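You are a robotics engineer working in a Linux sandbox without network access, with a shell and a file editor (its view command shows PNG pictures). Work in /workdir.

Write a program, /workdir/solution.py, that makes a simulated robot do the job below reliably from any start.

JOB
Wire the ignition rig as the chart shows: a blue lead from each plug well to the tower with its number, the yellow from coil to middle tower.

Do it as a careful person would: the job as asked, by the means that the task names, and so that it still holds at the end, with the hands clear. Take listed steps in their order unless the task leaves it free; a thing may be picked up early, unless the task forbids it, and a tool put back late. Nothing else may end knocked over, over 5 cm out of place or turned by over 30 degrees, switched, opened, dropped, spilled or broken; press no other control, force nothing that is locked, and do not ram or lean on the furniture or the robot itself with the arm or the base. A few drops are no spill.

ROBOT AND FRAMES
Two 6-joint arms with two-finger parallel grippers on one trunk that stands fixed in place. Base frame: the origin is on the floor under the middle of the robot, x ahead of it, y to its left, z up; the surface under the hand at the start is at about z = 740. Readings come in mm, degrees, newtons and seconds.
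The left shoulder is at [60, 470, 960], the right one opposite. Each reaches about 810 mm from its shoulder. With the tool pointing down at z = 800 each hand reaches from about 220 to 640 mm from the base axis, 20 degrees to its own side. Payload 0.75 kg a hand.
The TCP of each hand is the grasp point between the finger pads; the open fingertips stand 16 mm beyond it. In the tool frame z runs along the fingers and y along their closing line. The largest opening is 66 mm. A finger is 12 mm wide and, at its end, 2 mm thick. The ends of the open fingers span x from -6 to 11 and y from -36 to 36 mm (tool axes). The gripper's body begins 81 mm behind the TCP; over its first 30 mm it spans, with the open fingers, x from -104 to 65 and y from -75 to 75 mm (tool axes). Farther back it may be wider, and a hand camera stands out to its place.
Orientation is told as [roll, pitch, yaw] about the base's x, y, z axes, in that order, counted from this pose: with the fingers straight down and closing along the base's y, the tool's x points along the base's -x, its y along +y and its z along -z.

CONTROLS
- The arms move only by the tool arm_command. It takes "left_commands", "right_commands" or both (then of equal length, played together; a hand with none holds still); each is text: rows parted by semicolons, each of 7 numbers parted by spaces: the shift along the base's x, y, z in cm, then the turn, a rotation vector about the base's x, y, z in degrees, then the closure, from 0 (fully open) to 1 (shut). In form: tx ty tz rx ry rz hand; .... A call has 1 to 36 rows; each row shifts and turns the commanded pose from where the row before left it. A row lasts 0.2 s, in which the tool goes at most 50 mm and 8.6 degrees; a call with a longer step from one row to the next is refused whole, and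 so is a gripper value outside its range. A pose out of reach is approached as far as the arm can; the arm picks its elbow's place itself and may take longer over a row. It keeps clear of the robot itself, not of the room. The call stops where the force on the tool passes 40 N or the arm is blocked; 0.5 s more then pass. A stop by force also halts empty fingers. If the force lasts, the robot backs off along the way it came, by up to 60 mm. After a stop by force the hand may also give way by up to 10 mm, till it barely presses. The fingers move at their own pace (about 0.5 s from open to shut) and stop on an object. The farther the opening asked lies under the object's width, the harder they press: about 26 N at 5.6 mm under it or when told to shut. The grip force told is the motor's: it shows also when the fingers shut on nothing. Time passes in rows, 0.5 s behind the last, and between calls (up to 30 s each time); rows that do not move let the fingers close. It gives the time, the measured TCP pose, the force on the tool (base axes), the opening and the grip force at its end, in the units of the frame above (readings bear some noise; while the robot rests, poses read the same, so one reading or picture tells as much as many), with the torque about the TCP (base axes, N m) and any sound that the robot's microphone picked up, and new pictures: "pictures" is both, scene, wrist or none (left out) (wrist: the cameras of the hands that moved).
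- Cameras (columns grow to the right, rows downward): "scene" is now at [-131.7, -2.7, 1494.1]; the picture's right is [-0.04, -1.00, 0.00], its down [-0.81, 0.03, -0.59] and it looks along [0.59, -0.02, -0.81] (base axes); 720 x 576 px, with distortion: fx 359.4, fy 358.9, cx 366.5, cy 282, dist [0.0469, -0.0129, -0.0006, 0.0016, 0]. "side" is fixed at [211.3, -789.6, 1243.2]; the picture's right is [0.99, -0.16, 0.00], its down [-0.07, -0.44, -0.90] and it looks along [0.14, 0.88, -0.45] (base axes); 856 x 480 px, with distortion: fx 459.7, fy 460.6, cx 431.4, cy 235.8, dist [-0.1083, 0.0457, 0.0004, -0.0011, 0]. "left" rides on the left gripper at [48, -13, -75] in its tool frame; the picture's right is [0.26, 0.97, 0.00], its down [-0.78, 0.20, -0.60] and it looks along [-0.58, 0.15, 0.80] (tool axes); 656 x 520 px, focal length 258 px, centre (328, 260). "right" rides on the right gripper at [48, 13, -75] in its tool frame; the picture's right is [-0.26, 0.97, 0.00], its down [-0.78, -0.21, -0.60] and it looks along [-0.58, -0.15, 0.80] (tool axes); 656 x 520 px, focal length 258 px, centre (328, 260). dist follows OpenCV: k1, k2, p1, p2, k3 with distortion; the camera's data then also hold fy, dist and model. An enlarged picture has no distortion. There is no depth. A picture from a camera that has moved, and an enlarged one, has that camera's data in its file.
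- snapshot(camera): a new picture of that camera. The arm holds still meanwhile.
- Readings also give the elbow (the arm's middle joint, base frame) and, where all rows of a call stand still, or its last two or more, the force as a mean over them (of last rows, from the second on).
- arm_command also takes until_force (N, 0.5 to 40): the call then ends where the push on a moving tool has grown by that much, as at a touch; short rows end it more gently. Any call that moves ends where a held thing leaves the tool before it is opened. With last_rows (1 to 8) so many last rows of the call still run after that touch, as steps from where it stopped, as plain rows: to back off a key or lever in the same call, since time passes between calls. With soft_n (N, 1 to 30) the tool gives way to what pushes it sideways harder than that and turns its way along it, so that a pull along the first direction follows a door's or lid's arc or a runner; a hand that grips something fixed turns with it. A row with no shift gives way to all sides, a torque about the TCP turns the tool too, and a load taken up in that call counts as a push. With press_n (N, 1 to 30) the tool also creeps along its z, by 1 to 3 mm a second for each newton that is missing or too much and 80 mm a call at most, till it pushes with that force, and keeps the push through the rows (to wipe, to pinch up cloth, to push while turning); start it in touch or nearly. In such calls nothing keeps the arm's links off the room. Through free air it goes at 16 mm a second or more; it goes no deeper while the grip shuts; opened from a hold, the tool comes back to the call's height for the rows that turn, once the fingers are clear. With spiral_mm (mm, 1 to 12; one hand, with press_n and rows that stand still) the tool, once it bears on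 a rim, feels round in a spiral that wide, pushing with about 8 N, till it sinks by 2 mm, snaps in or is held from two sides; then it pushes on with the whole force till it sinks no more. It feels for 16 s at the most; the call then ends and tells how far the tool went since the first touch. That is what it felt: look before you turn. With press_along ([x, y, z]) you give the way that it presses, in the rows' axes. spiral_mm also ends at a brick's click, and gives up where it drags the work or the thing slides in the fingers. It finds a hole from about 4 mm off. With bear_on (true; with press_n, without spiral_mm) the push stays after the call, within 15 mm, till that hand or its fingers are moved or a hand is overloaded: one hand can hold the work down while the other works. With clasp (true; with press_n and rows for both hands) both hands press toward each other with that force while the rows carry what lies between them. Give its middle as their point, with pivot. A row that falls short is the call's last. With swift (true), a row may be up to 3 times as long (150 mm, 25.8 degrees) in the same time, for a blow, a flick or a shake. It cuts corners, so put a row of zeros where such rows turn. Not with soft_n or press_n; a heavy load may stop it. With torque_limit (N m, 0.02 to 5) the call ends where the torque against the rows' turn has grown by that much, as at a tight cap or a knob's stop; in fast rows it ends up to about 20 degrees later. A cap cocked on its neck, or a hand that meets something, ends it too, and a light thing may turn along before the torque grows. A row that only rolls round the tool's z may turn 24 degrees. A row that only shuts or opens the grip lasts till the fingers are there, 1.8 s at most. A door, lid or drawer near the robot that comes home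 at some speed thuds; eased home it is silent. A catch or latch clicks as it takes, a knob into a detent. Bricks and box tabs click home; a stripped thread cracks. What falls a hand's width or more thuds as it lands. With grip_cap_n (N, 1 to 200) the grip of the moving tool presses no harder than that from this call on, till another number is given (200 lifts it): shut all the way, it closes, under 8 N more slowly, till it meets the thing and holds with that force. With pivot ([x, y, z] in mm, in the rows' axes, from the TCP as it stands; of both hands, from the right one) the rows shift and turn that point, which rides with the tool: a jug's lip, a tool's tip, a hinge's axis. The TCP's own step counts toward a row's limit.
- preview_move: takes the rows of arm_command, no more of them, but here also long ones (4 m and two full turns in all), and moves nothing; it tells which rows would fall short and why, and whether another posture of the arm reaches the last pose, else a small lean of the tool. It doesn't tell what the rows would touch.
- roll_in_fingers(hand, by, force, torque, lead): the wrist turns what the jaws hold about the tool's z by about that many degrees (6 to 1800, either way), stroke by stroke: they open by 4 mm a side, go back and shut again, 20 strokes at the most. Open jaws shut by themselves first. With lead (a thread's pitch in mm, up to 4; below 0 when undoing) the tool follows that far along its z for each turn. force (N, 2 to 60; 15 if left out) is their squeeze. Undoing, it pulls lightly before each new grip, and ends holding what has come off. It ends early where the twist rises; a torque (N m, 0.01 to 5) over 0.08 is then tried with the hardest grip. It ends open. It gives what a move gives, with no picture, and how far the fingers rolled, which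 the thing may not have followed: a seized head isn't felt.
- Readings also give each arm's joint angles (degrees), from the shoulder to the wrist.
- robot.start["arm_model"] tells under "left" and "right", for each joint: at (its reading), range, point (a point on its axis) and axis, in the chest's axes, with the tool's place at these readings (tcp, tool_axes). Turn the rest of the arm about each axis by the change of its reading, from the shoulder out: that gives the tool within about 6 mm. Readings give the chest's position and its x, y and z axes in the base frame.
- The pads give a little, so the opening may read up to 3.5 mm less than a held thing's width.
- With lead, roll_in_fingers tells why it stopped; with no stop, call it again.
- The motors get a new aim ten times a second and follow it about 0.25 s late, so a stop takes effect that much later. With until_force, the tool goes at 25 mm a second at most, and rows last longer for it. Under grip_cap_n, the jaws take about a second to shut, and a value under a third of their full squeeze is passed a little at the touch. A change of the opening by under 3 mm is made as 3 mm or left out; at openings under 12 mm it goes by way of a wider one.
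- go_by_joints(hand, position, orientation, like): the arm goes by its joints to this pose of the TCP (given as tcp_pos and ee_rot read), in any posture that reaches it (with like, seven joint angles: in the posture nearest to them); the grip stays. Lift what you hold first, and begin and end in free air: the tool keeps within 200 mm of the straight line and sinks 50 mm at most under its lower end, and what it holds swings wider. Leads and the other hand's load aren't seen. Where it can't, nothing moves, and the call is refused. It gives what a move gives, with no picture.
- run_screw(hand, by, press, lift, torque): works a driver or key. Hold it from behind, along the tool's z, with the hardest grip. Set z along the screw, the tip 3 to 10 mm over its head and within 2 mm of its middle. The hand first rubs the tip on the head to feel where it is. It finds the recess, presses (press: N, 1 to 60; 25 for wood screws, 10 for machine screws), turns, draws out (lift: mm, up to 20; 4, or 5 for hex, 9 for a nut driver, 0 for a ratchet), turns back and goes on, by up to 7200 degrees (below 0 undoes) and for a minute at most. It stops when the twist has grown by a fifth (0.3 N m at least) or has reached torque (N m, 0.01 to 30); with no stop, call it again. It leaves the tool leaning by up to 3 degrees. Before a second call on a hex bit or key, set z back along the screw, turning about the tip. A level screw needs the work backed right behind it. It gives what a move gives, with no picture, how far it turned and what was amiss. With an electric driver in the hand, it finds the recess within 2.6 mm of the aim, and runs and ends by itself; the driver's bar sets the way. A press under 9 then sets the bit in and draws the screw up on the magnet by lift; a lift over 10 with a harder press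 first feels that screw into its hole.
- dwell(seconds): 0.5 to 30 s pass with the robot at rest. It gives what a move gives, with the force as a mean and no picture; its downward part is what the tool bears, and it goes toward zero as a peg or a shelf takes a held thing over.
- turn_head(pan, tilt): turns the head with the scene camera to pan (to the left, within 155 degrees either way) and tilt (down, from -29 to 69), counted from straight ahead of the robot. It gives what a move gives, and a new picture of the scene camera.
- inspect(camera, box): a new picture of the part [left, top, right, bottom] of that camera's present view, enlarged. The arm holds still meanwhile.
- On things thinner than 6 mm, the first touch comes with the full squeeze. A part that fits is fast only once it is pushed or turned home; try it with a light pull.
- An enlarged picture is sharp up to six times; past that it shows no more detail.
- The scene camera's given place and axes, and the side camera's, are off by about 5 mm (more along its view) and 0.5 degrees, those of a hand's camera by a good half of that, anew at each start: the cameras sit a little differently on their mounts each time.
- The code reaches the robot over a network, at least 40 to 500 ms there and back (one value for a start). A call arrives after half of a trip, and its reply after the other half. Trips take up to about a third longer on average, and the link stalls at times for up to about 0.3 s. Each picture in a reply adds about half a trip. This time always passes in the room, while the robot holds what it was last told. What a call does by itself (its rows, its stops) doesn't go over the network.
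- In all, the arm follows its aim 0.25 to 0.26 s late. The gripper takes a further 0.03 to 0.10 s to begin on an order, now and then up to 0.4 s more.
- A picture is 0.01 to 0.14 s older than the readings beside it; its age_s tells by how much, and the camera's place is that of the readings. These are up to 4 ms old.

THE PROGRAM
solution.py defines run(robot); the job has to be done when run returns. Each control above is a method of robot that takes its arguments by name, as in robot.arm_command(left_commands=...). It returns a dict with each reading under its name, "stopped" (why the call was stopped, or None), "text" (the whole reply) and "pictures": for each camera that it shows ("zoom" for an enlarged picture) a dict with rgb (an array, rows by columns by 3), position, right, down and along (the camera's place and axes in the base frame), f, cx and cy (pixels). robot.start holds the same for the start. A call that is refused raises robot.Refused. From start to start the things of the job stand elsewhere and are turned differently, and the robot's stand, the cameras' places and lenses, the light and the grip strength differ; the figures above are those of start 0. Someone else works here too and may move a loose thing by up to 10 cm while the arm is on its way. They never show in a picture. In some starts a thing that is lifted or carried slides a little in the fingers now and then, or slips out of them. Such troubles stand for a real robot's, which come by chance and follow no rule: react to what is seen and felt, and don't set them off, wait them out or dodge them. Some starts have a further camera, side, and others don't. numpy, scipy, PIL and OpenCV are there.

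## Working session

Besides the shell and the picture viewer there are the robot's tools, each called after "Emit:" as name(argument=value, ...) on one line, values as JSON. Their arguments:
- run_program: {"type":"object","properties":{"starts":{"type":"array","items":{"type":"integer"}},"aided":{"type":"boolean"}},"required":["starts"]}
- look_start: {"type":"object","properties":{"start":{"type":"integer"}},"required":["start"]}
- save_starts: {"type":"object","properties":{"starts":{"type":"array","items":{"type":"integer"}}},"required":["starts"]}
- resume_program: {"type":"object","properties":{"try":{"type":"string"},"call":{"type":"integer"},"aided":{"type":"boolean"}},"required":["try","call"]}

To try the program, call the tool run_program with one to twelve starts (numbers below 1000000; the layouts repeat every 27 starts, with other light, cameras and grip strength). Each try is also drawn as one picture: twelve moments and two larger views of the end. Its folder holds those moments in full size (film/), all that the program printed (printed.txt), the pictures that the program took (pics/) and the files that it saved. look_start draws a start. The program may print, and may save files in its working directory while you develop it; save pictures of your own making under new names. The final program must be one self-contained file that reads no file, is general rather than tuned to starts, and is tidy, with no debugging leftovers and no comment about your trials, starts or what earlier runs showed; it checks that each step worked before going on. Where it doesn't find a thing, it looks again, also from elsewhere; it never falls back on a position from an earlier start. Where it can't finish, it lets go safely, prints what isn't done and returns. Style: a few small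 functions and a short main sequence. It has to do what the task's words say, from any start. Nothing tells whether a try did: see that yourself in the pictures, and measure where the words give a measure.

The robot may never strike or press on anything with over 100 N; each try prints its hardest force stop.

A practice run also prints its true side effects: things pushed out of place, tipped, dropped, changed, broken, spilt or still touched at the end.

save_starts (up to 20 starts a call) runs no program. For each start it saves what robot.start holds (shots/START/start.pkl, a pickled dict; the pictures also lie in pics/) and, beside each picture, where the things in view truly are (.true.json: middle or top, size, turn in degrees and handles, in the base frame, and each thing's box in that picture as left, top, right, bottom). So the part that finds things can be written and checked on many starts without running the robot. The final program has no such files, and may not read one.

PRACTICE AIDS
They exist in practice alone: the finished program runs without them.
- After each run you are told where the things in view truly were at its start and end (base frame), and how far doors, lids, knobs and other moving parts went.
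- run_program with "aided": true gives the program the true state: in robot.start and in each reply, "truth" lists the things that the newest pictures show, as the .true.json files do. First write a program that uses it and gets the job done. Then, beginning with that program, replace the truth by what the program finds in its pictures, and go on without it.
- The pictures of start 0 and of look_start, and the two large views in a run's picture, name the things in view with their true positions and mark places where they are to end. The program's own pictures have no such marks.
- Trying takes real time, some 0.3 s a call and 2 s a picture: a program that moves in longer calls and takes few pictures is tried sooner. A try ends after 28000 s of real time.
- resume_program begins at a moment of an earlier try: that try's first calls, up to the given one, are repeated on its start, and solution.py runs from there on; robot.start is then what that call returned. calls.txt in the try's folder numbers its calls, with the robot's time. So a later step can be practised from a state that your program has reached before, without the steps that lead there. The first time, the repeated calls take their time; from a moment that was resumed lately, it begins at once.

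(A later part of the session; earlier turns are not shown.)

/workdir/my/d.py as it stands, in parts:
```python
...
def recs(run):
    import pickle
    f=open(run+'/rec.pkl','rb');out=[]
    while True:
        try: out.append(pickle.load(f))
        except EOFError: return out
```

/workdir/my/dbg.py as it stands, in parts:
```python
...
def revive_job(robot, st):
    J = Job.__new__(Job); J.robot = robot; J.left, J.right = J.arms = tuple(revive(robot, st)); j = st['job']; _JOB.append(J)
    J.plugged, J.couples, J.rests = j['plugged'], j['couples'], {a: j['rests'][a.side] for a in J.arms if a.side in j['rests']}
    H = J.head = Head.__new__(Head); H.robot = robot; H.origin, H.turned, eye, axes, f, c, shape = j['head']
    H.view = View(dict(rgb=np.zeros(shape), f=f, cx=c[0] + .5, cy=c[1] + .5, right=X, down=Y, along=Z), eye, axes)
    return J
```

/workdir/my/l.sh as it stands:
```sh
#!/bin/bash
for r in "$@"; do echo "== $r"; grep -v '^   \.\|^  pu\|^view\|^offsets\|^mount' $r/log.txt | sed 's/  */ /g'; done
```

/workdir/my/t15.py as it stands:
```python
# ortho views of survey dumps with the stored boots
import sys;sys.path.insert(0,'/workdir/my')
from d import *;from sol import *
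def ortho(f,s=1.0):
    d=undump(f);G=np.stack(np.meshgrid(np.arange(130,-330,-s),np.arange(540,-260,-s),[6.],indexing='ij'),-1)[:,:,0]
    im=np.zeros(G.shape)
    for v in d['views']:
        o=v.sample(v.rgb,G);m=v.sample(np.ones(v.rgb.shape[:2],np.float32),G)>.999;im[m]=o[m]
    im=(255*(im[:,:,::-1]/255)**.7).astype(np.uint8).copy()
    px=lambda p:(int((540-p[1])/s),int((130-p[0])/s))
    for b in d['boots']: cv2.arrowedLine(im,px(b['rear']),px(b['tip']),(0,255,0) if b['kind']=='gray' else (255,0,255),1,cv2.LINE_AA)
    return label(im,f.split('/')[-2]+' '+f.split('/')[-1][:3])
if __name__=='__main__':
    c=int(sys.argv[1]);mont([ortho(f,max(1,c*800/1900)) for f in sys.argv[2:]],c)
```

```bash
cd /workdir
my/l.sh runs/022_start13 | cut -c1-210 | head -32; grep -B8 -A22 -m1 EVENT runs/022_start13/log.txt | sed 's/  */ /g' | cut -c1-150; python3 my/t15.py 3 $(ls runs/022_start13/*survey.pkl | head -6)
```

```text
== runs/022_start13
head [503.8 -67.4 738.5] [ 0. 0. -0.4] 0.44
survey 11 2 bg(-83,-172)-83 yg(-49,260)86 bg(-31,-85)-87 yg(-71,-69)-90 bg(-208,-154)-88 bb(-214,335)89 bb(-33,405)88 bb(-272,398)89 bb(-123,316)92 bg(-268,-91)-88
doubts [[25.2, 36.1, 2.6, 14.9], [20.9, 2.4, 36.1, 42.0], [38.3, 42.2, 17.3, 2.6], [2.2, 18.0, 20.1, 34.3]]
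covers 0.00
tug right (array([ -52., -161., 0.]), -90)
take 12 right gray [-74. -69. 9.7] off [-2. 0.1 1.3] yaw -94 pitch 1 q 0.34 [-0.0, -0.01, -1.0]
held [3.4 0. 9.1] 10.10
survey 13 2 bg(-83,-172)-84 yg(-48,-160)-88 bg(-31,-85)-87 yg(-47,168)87 bg(-208,-154)-88 bb(-214,335)89 bb(-33,405)88 bb(-272,398)89 bb(-122,316)92 bg(-267,-91)-89
doubts [[25.3, 36.2, -1.5, 14.8], [21.9, -0.6, 37.3, 43.0], [38.7, 42.0, 17.5, -1.3], [-1.8, 18.2, 20.1, 34.0]]
covers 0.00
survey 14 2 bg(-83,-172)-83 yg(-48,-160)-88 bg(-31,-85)-87 yg(-47,169)87 bg(-208,-154)-88 bb(-214,335)89 bb(-33,405)88 bb(-272,398)89 bb(-122,316)92 bg(-267,-91)-88
doubts [[25.3, 36.4, -1.5, 14.8], [22.0, -0.6, 37.1, 43.0], [38.6, 42.3, 17.3, -1.4], [-1.9, 17.7, 20.1, 34.1]]
take 15 left black [-34.2 402. 11.6] off [-0.8 -3.2 3.3] yaw 91 pitch 1 q 0.32 [0.56, 0.23, -0.8]
held [ 1.4 1.8 13.9] 11.70
take 16 right gray [-33.1 -84.4 9.9] off [-1.6 1.3 1.6] yaw -90 pitch 1 q 0.36 [0.33, -0.22, -0.92]
held [ 3.2 -0.8 14.2] 10.10
EVENT 152.0 {'stopped': 'stopped in row 6 (left hand): the arm was blocked; the commanded pose is now the measured one'}
TROUBLE a hand was stopped on its way
EVENT 153.8 {'stopped': 'stopped in row 6 (left hand): the arm was blocked; the commanded pose is now the measured one'}
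EVENT 154.8 {'heard': 'thud'}
survey 17 2 yg(-45,168)81 yg(-47,-161)-89 bg(-84,-172)-84 bg(-66,-6)-107 bg(-208,-154)-88 bb(-214,335)89 bb(-272,398)89 bb(-94,334)-109 bg(-267,-91)-89 bb(-123,316)94
doubts [[25.2, 41.6, -1.5, 14.9], [38.8, 39.4, 17.7, -1.3], [32.5, 17.7, 42.4, 46.7], [-1.8, 35.9, 20.5, 34.9]]
take 18 left black [-105.2 332.4 15.9] off [-10.9 -2.2 7.6] yaw -93 pitch -8 q 0.19 None
TROUBLE a boot doesn't lie where it seemed to
survey 19 2 yg(-45,168)82 yg(-47,-161)-88 bg(-84,-172)-83 bg(-66,-5)-107 bg(-208,-154)-88 bb(-214,335)89 bb(-272,398)89 bb(-94,334)-109 bg(-267,-91)-88 bb(-123,316)94
doubts [[25.3, 41.8, -1.4, 15.1], [38.4, 39.5, 17.3, -1.3], [32.1, 13.6, 41.9, 46.3], [-2.0, 35.8, 20.0, 34.0]]
take 20 left black [-105.5 330.4 14.6] off [-11.2 -4.2 6.2] yaw -93 pitch -8 q 0.20 None
TROUBLE a boot doesn't lie where it seemed to
survey 21 2 yg(-45,168)82 yg(-47,-161)-89 bg(-84,-172)-84 bg(-66,-5)-108 bg(-208,-154)-88 bb(-214,335)89 bb(-272,398)89 bb(-94,334)-109 bg(-267,-91)-89 bb(-123,316)94
doubts [[25.2, 42.2, -1.4, 14.8], [38.8, 39.5, 18.0, -1.0], [32.0, 13.9, 41.8, 46.3], [-1.8, 35.9, 20.7, 34.9]]
take 22 left black [-105.6 330.3 13.4] off [-11.3 -4.3 5. ] yaw -93 pitch -7 q 0.20 None
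 . 134.7 r [-37.5 -84.3 23.8] lag [-0.4 1.4 0. 1.1 -1.5 -0.3] F [-4.2 -2.9 13.1] gap 18.30 
 . 135.5 r [-37.5 -84.3 23.8] lag [-0.3 0.8 -0. 1.1 -0.9 -0.5] F [-2.5 -1.4 7.5] gap 18.30 
 . 136.6 r [-37.2 -84.7 23.6] lag [-0.3 0.7 0. 1.3 -1. -0.6] F [0.2 0.6 8.4] gap 10.10 
held [ 3.2 -0.8 14.2] 10.10
 . 138.2 l [-37.6 388.8 70.4] lag [-0.1 -1.3 -1.4 0.9 -0.9 -0.9] F [ 0.1 1.8 -3.2] gap 11.70 
 . 138.2 r [-38.6 -75.9 57.6] lag [ 0.1 -2.2 -0.7 1.2 -0.7 -0.8] F [-0.1 -2.5 -3. ] gap 10.10 
 . 150.4 l [-59.1 323.5 136.4] lag [-7.9 -0.9 -0.5 1.3 1.5 3.6] F [ -3.3 -38.7 -7.3] gap 10.90 
 . 150.4 r [-60.2 -21. 149. ] lag [-4.7 -0.8 1.1 -0.7 2. -1.3] F [-0.2 32.1 0.8] gap 10.50 
EVENT 152.0 {'stopped': 'stopped in row 6 (left hand): the arm was blocked; the commanded pose is now the measured one'}
 . 152.0 r [-67.1 -12.8 163.9] lag [0. 0. 0. 0. 0. 0.] F [1.4 5.8 0.8] gap 10.50 {'stopped': 'stopped in row 6 (left hand): the arm was blocked; the c
 . 152.0 l [-70. 327.8 150.8] lag [0. 0. 0. 0. 0. 0.] F [ 1. -5.4 -0.2] gap 10.90 {'stopped': 'stopped in row 6 (left hand): the arm was blocked; the 
TROUBLE a hand was stopped on its way
EVENT 153.8 {'stopped': 'stopped in row 6 (left hand): the arm was blocked; the commanded pose is now the measured one'}
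 . 153.8 l [-116.4 309.7 126. ] lag [0. 0. 0. 0. 0. 0.] F [ 2.7 -7.1 0.4] gap 10.90 {'stopped': 'stopped in row 6 (left hand): the arm was blocked; th
 . 153.8 r [-122.8 -33.6 151.4] lag [0. 0. 0. 0. 0. 0.] F [-2. 0.5 -0.3] gap 10.50 {'stopped': 'stopped in row 6 (left hand): the arm was blocked; the
EVENT 154.8 {'heard': 'thud'}
 . 154.8 l [-114.2 313.8 125.2] lag [ 0.4 -0. -0.3 0.7 0.2 -0.8] F [ 3.1 -3.5 -0.9] gap 26.90 {'heard': 'thud'}
 . 154.8 r [-119.7 -34.9 152.1] lag [0.2 0. 0.1 0.4 0.1 0.5] F [-2.8 -2.3 0.8] gap 27.30 {'heard': 'thud'}
 . 156.2 l [-117.4 306.2 175.5] lag [ 0.5 -0.7 -0.6 1. 0.2 -1.2] F [ 0. 0.1 -3.1] gap 26.90 
 . 156.2 r [-121.9 -32.4 189.4] lag [ 0.6 -2. -0.5 0.7 0.5 0.7] F [-0.1 -1. -2.7] gap 27.30 
 . 157.0 l [-117.8 306.5 176.3] lag [ 0.5 -0.6 -0.6 1. 0.1 -1.2] F [-0.3 0. -2.9] gap 26.90 
 . 157.0 r [-122.4 -32.1 189.5] lag [ 0.6 -2. -0.4 0.7 0.5 0.7] F [-0.2 -0.1 -2.9] gap 27.30 
 . 159.8 l [-163. 488.2 268.2] lag [ 1.8 -1.5 2. -1.7 -1.4 0.7] F [ 4.3 -0.7 0.4] gap 26.90 
 . 159.8 r [-158.2 -345. 271.8] lag [ 1. -1.8 1.8 -0.9 -1. 1.3] F [4.2 1.3 0.9] gap 27.30 
survey 17 2 yg(-45,168)81 yg(-47,-161)-89 bg(-84,-172)-84 bg(-66,-6)-107 bg(-208,-154)-88 bb(-214,335)89 bb(-272,398)89 bb(-94,334)-109 bg(-267,-91)-8
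doubts [[25.2, 41.6, -1.5, 14.9], [38.8, 39.4, 17.7, -1.3], [32.5, 17.7, 42.4, 46.7], [-1.8, 35.9, 20.5, 34.9]]
 . 169.6 l [-102. 337. 166.3] lag [ 1. -0.4 2.3 0.7 -4.7 -1.5] F [-2.8 2.7 0.2] gap 30.00 
 . 171.0 l [-101.1 339. 70.3] lag [ 0.6 0.6 2.2 1.5 -4.8 -1.9] F [ 0.5 -0.5 2.3] gap 30.00 
 . 171.8 l [-95.3 336.2 58.8] lag [ 0.7 0.7 1.2 1.7 -4.8 -2.1] F [-3.8 1.4 2.2] gap 30.00 
take 18 left black [-105.2 332.4 15.9] off [-10.9 -2.2 7.6] yaw -93 pitch -8 q 0.19 None
TROUBLE a boot doesn't lie where it seemed to
```

View /workdir/my/a.png

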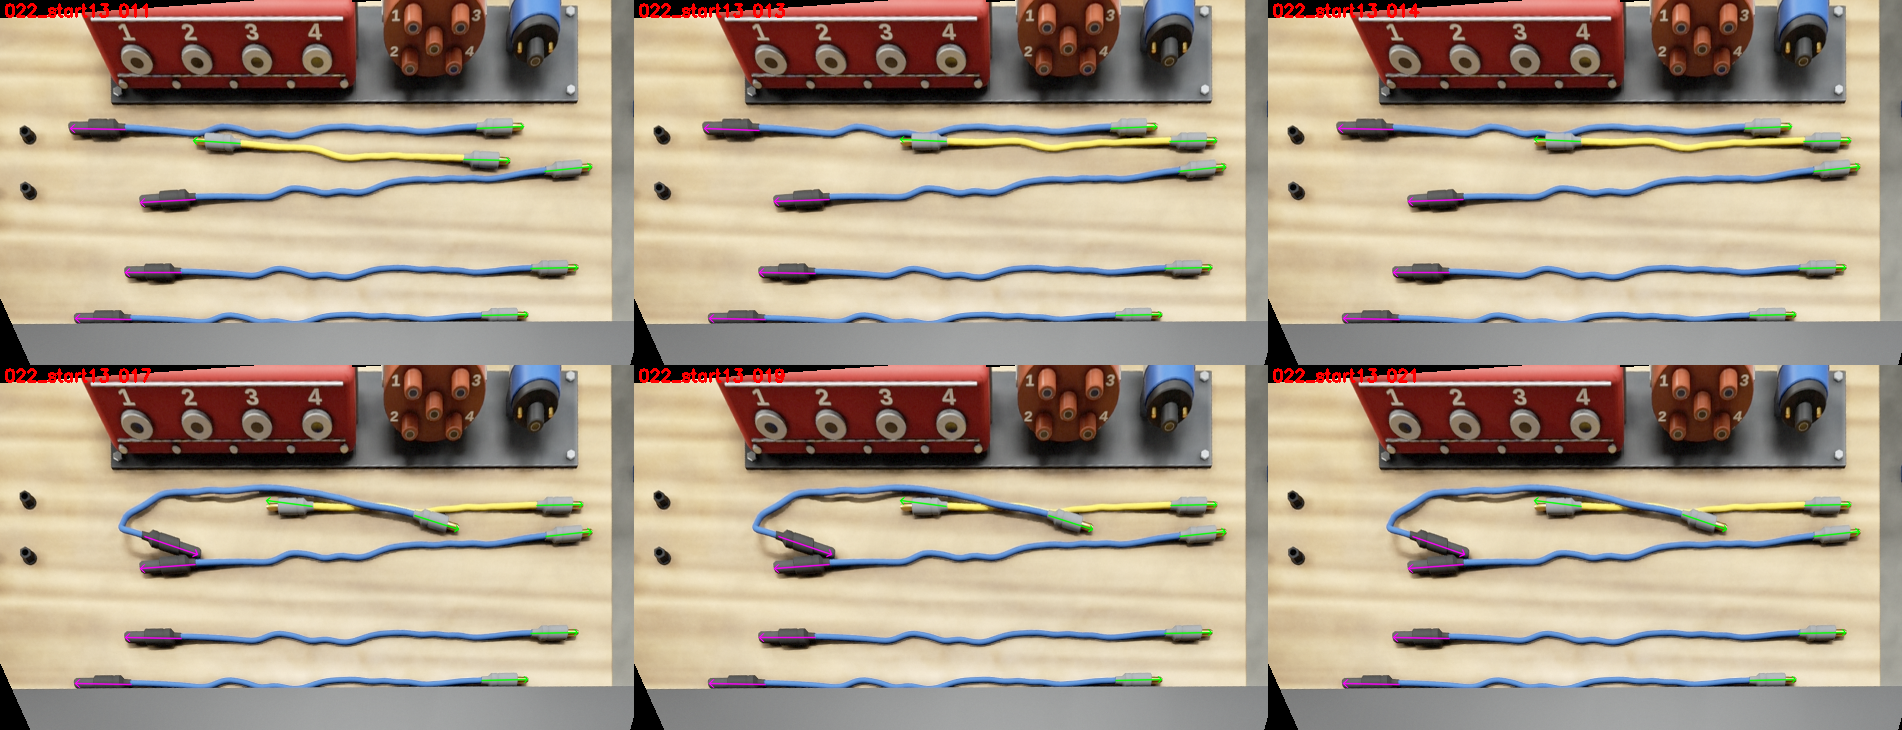

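```bash
cd /workdir && python3 - <<'E'
import sys;sys.path.insert(0,'/workdir/my')
from d import *
for r in recs('runs/022_start13'):
    if 137<r['reply']['clock']<153: print(r['reply']['clock'],r['st']['left']['joints'])
E
my/l.sh runs/022_start{1,6} | grep -v '^doubts\|^held' | sed 's/dtip \[[^]]*\]//' | cut -c1-170; python3 my/t15.py 4 runs/022_start1/*survey.pkl
```

```text
138.2 [  34.6   23.   122.3  -70.1   31.5 -169.3]
150.4 [ 42.7  13.5 119.8 -55.5  34.4 168.6]
152.0 [ 43.2  11.7 116.9 -44.   41.5 145. ]
== runs/022_start1
head [ 535.6 -173.3 739. ] [ 0. 0. -0.4] 0.45
survey 11 4 yg(-72,167)134 bg(-61,-158)-99 bg(-169,-167)-89 bg(-249,-123)-86 bg(-178,-5)-81 bb(-270,366)92 bb(-177,482)79 bb(-34,328)90 bb(-13,289)54
covers 1.00
lane [-230. -180. 0.]
tug left (array([-217., 430., 0.]), 90)
take 12 left gray [-73.7 164.9 11.2] off [-1.4 -2.7 2.9] yaw 133 pitch -3 q 0.29 [0.3, -0.08, -0.95]
survey 13 2 yg(-31,183)-42 yg(-225,442)104 bg(-178,-5)-81 bg(-56,-154)-90 bg(-249,-123)-87 bg(-181,99)-84 bb(-270,366)91 bb(-177,482)80 bb(-60,336)90
covers 1.00
lane [-118. -165. 0.]
take 14 left gray [-229.4 436.9 9.8] off [-3.9 -5.3 1.5] yaw 101 pitch -7 q 0.39 [-0.04, 0.22, -0.97]
take 15 right gray [-38.3 185.5 12.6] off [-6.9 2. 4.4] yaw -41 pitch -2 q 0.38 [0.55, 0.15, -0.82]
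EVENT 153.1 {'stopped': 'stopped in row 19 (right hand): the held thing left the tool; the commanded pose is now the measured one', 'heard': 'thud'}
EVENT 154.1 {'heard': 'thud'}
survey 16 2 yg(-106,-67)-73 bg(-178,-5)-81 bg(-56,-152)-89 yg(-176,253)83 bg(-249,-123)-87 bg(-181,99)-84 bb(-270,366)91 bb(-177,482)80 bb(-58,338)88
covers 0.00
tug right (array([-106.1, -165. , 0. ]), -90)
take 17 right gray [-108.3 -66.1 9.9] off [-2.3 1.1 1.7] yaw -73 pitch 1 q 0.39 [0.11, -0.34, -0.93]
survey 18 2 yg(-103,-166)-86 bg(-56,-152)-88 bg(-178,-5)-81 yg(-138,159)82 bg(-249,-123)-87 bg(-181,99)-84 bb(-270,366)92 bb(-177,482)80 bb(-58,338)88
covers 0.00
survey 19 4 yg(-140,158)86 yg(-103,-166)-86 bg(-178,-5)-81 bg(-56,-152)-89 bg(-249,-123)-87 bg(-181,99)-84 bb(-270,366)91 bb(-177,482)80 bb(-58,338)88
take 20 left black [-61.1 336.1 10. ] off [-2.8 -2.4 1.8] yaw 90 pitch 1 q 0.40 [0.25, 0.23, -0.94]
take 21 right gray [ -58.5 -149.8 9.8] off [-2.3 2.6 1.8] yaw -90 pitch 1 q 0.40 [0.16, -0.36, -0.92]
sight 22 tower 2 held [ 3.6 -0.6 11.8] tilt 16  0.37 socket [-0.2 0.4 -0.1] 0.19 gap 15.30
sight 23 tower 2 held [ 3.7 -0.6 11.6] tilt 16  0.36 socket [ 0. 0.4 -0.1] 0.22 gap 15.30
NOSNAP 11 [ 0.7 0.1 -0.7]
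sight 24 tower 2 held [ 3.7 -0.6 12.7] tilt 25  0.36 socket [0.2 0.4 0. ] 0.22 gap 15.30
sight 25 tower 2 held [ 3.7 -0.6 12.8] tilt 25  0.36 socket [0.1 0.8 0.3] 0.27 gap 15.30
SNAP 17 [15.3 0.3 -0.1]
sight 26 well 2 held [ 2.6 0.8 11.2] tilt 13  0.35 socket [ 0.8 -0.4 -0.2] 0.16 gap 17.20
SNAP 8 [24.9 0.9 -1.4]
survey 27 4 yg(-140,159)86 yg(-103,-166)-86 bg(-178,-5)-81 bg(-249,-123)-87 bb(-270,366)92 bb(-177,482)80 bg(-181,99)-82
take 28 left black [-68.1 557.6 11. ] off [-8.3 -5.9 3. ] yaw 55 pitch -3 q 0.39 [0.17, 0.24, -0.96]
take 29 right gray [-184.6 95.3 5.4] off [-2.7 -4.1 -2.9] yaw -84 pitch 0 q 0.22 None
TROUBLE a boot doesn't lie where it seemed to
survey 30 2 bg(-139,-80)-79 yg(-103,-166)-86 bg(-174,-56)-81 yg(-138,159)82 bg(-249,-123)-87 bb(-190,432)83 bb(-270,366)92 bb(-224,401)93
take 31 left black [-226.6 397.2 8.4] off [-2.4 -4.1 -0.1] yaw 94 pitch 1 q 0.43 [-0.02, 0.35, -0.94]
take 32 right gray [-140.8 -80.2 9.7] off [-1.5 0.7 1.4] yaw -79 pitch 1 q 0.38 [0.07, -0.36, -0.93]
sight 33 tower 4 held [ 2.8 -0.6 10.3] tilt 20  0.37 socket [0.2 0.6 0.3] 0.27 gap 15.30
SNAP 17 [14.5 0.2 -0.1]
sight 34 well 4 held [2.8 0.8 8.8] tilt 20  0.33 socket [ 0.6 -0.3 0.9] 0.10 gap 17.20
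SNAP 11 [26.9 0.7 -2.5]
survey 35 4 yg(-103,-166)-86 bg(-174,-56)-81 bg(-249,-123)-86 yg(-139,159)87 bb(-270,366)91 bb(-190,432)83
take 36 right gray [-105.2 -165.1 10.2] off [-1.5 1.5 1.9] yaw -86 pitch 1 q 0.39 [0.02, -0.36, -0.93]
sight 37 tower middle held [ 4.5 -0.6 9.5] tilt 19  0.35 socket [ 0.1 0.7 -0. ] 0.21 gap 15.30
SNAP 14 [14.6 0.2 0.3]
survey 38 2 bg(-174,-56)-81 bg(-249,-123)-87 bb(-270,366)92 bb(-190,432)83
take 39 right gray [-141.1 -259.8 -1.4] off [-3.5 -3.2 -9.4] yaw -104 pitch -15 q 0.40 [-0.02, -0.08, -1.0]
sight 40 coil held [ 3.7 -0.6 6.5] tilt 20  0.34 socket [ 0.5 0.6 -0.2] 0.15 gap 15.30
SNAP 11 [15. 0.2 -0.3]
survey 41 2 bg(-174,-56)-81 bg(-249,-123)-87 bb(-270,366)92 bb(-190,432)83
take 42 left black [-193.1 428.5 8.7] off [-2.2 -3.5 0.3] yaw 84 pitch 1 q 0.43 [0.04, 0.35, -0.93]
take 43 right gray [-176.2 -55. 10.3] off [-1.8 1.3 1.9] yaw -81 pitch 0 q 0.39 [0.05, -0.34, -0.94]
sight 44 tower 1 held [ 2. -0.6 10.1] tilt 20  0.36 socket [0.1 0.4 0.1] 0.26 gap 15.50
SNAP 17 [15.5 0.3 -0.2]
sight 45 well 1 held [4. 0.8 8.5] tilt 21  0.34 socket [ 0.8 -0.1 -0.8] 0.18 gap 17.60
SNAP 14 [24.3 0.8 -0.9]
survey 46 2 bg(-249,-123)-86 bb(-270,366)91
take 47 left black [-272.5 362.6 8.9] off [-1.8 -4.3 0.3] yaw 92 pitch 1 q 0.43 [-0.01, 0.35, -0.94]
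take 48 right gray [-250.7 -124.6 10.1] off [-1.3 -1.3 1.9] yaw -87 pitch 1 q 0.39 [0.02, -0.36, -0.93]
sight 49 tower 3 held [ 3.1 -0.6 9.6] tilt 21  0.35 socket [0.4 0.6 0.5] 0.24 gap 15.50
SNAP 17 [15.9 -0.2 -1.3]
sight 50 well 3 held [4.8 0.8 7.5] tilt 18  0.34 socket [ 1. -0.5 0.5] 0.16 gap 17.60
sight 51 well 3 held [4.8 0.8 7.4] tilt 18  0.33 socket [ 1.1 -0.4 0. ] 0.16 gap 17.60
SNAP 14 [25.4 0.6 -0.7]
survey 52 2 
== runs/022_start6
head [ 500.5 -124.7 741.5] [ 0. 0. -0.1] 0.45
survey 11 2 yg(-18,44)-62 yg(-130,352)100 bg(-241,-153)-89 bg(-193,-114)-89 bg(-149,-156)-89 bg(-108,-117)-90 bb(-244,335)89 bb(-197,375)89 bb(-21,362)71 bb(-151,333)89
covers 0.00
tug right (array([ -78., -165., 0.]), -90)
take 12 right gray [-21.5 45.8 10.6] off [-3.2 1.8 2.4] yaw -63 pitch 1 q 0.37 [0.47, -0.01, -0.88]
survey 13 2 yg(-75,-166)-88 bg(-242,-153)-89 bg(-193,-114)-89 yg(-78,163)86 bg(-150,-157)-90 bg(-133,-124)-89 bb(-244,335)89 bb(-196,375)89 bb(-52,359)74 bb(-151,333)88
covers 0.00
survey 14 2 yg(-74,-166)-88 bg(-242,-153)-89 bg(-194,-114)-88 yg(-78,163)86 bg(-150,-157)-89 bg(-134,-124)-90 bb(-244,335)89 bb(-197,375)89 bb(-52,359)75 bb(-151,333)89
take 15 left black [-55.1 357.6 10.3] off [-2.4 -2. 2.1] yaw 76 pitch 1 q 0.41 [0.32, 0.29, -0.9]
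take 16 right gray [-138. -122.3 10.8] off [-3.8 1.8 2.5] yaw -94 pitch 6 q 0.36 [-0.03, -0.44, -0.9]
sight 17 tower 2 held [ 4.2 -0.8 11.3] tilt 6  0.42 socket [-0.1 1.3 -1.5] 0.15 gap 15.10
TROUBLE a boot sits badly in the fingers
survey 18 2 yg(-80,163)86 yg(-76,-166)-88 bg(-242,-153)-89 bg(-193,-114)-88 bg(-157,-155)-92 bg(-100,-94)-75 bb(-244,335)89 bb(-197,375)89 bb(-94,397)87 bb(-150,334)88
take 19 left black [-96.8 395.8 10.8] off [-1.9 -1.8 2.5] yaw 88 pitch 3 q 0.44 [0.01, 0.4, -0.92]
take 20 right gray [-106.9 -91.5 11.1] off [-6.8 2.5 2.7] yaw -91 pitch 6 q 0.39 [-0.01, -0.45, -0.9]
sight 21 tower 2 held [ 3.5 -0.9 10.4] tilt 22  0.37 socket [0.3 0.1 0.7] 0.26 gap 15.10
SNAP 17 [15.2 -0. -0.9]
sight 22 well 2 held [3.1 0.8 8.7] tilt 21  0.37 socket [ 1. -0. -1.2] 0.18 gap 17.30
SNAP 17 [25.3 0.5 -0. ]
survey 23 2 yg(-79,163)87 yg(-76,-167)-88 bg(-242,-153)-89 bg(-193,-114)-89 bg(-157,-155)-92 bb(-244,335)89 bb(-196,375)89 bb(-150,334)88
take 24 left black [-151.7 333.1 10.1] off [-1.1 -1.7 1.6] yaw 90 pitch 1 q 0.44 [0.0, 0.36, -0.93]
take 25 right gray [-159.6 -153.8 9.5] off [-1.7 1.7 1.2] yaw -93 pitch 1 q 0.40 [-0.02, -0.35, -0.94]
sight 26 tower 4 held [ 2.9 -0.8 10.3] tilt 21  0.38 socket [0.3 0.2 0.7] 0.29 gap 15.50
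SNAP 11 [15.8 -0.2 -0.7]
sight 27 well 4 held [2.6 0.8 9.1] tilt 20  0.37 socket [ 0.7 -0.4 -0.6] 0.18 gap 17.60
SNAP 14 [26. 1. -0.9]
survey 28 2 yg(-76,-166)-89 bg(-242,-153)-89 bg(-194,-114)-88 yg(-80,163)87 bb(-244,335)89 bb(-197,375)89
take 29 right gray [ -78.7 -165.1 9.5] off [-2.5 1.8 1.3] yaw -89 pitch 1 q 0.40 [0.01, -0.36, -0.93]
sight 30 tower middle held [ 2.7 -0.8 10.2] tilt 18  0.33 socket [0.2 0. 0.4] 0.24 gap 15.50
sight 31 tower middle held [ 2.6 -0.8 10.3] tilt 18  0.34 socket [ 0.5 -0.1 0.1] 0.24 gap 15.50
SNAP 14 [15.3 0. 0.2]
survey 32 2 bg(-242,-153)-89 bg(-193,-114)-89 bb(-244,335)89 bb(-197,375)89
take 33 right gray [-117.3 -259.7 -2.9] off [ -0.2 -1.6 -10.9] yaw -89 pitch -16 q 0.41 [0.0, -0.07, -1.0]
sight 34 coil held [ 3.8 -0.8 8.9] tilt 20  0.37 socket [0.5 0.1 0.1] 0.18 gap 15.50
SNAP 11 [15. -0.4 -0. ]
survey 35 2 bg(-241,-153)-89 bg(-194,-114)-88 bb(-244,335)89 bb(-197,375)89
take 36 left black [-197.7 373.5 10.1] off [-0.6 -1.7 1.5] yaw 90 pitch 1 q 0.44 [-0.0, 0.36, -0.93]
take 37 right gray [-195.2 -114.1 9.6] off [-1.1 0.7 1.2] yaw -90 pitch 1 q 0.42 [0.0, -0.35, -0.94]
sight 38 tower 1 held [ 4.4 -0.8 9.4] tilt 20  0.35 socket [0.4 0. 0.5] 0.27 gap 15.50
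SNAP 11 [15. -0.3 -0.3]
sight 39 well 1 held [3.2 0.8 8.5] tilt 20  0.35 socket [ 0.8 -0.2 -0.8] 0.19 gap 17.30
SNAP 17 [25.3 0.6 0. ]
survey 40 2 bg(-242,-153)-89 bb(-244,335)89
take 41 left black [-244.8 334.7 10. ] off [-0.2 -1.3 1.3] yaw 90 pitch 1 q 0.44 [-0.0, 0.23, -0.97]
EVENT 670.2 {'left hand out of reach, approached as far as the arm can': "row 1 (row 1: the arm would meet the robot's body; short by 3.0 mm and 0.0 degrees)"}
EVENT 672.1 {'left hand out of reach, approached as far as the arm can': "row 1 (row 1: the arm would meet the robot's body; short by 12.0 mm and 1.0 degrees)"}
take 42 right gray [-243. -152.4 9.7] off [-1. 1.4 1.2] yaw -89 pitch 1 q 0.38 [-0.08, -0.35, -0.93]
sight 43 tower 3 held [ 2.2 -0.8 11.2] tilt -1  0.38 socket [ 0.1 0.7 -0.7] 0.17 gap 15.10
TROUBLE a boot sits badly in the fingers
survey 44 2 bg(-212,-90)-83 bb(-213,397)84
take 45 left black [-214.4 395.9 10.5] off [-0.6 -1.8 2.1] yaw 85 pitch 1 q 0.45 [0.03, 0.36, -0.93]
take 46 right gray [-214.7 -88.8 9.8] off [-1.9 1.5 1.2] yaw -83 pitch 1 q 0.42 [0.04, -0.35, -0.94]
sight 47 tower 3 held [ 3.3 -0.8 10.3] tilt 20  0.36 socket [0.5 0. 0.2] 0.24 gap 15.50
SNAP 17 [15.3 -0.4 -0.2]
sight 48 well 3 held [4. 0.8 7.9] tilt 20  0.38 socket [ 0.8 -0.2 -0.8] 0.17 gap 17.60
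SNAP 17 [25.8 0.9 -0.2]
survey 49 2 
```

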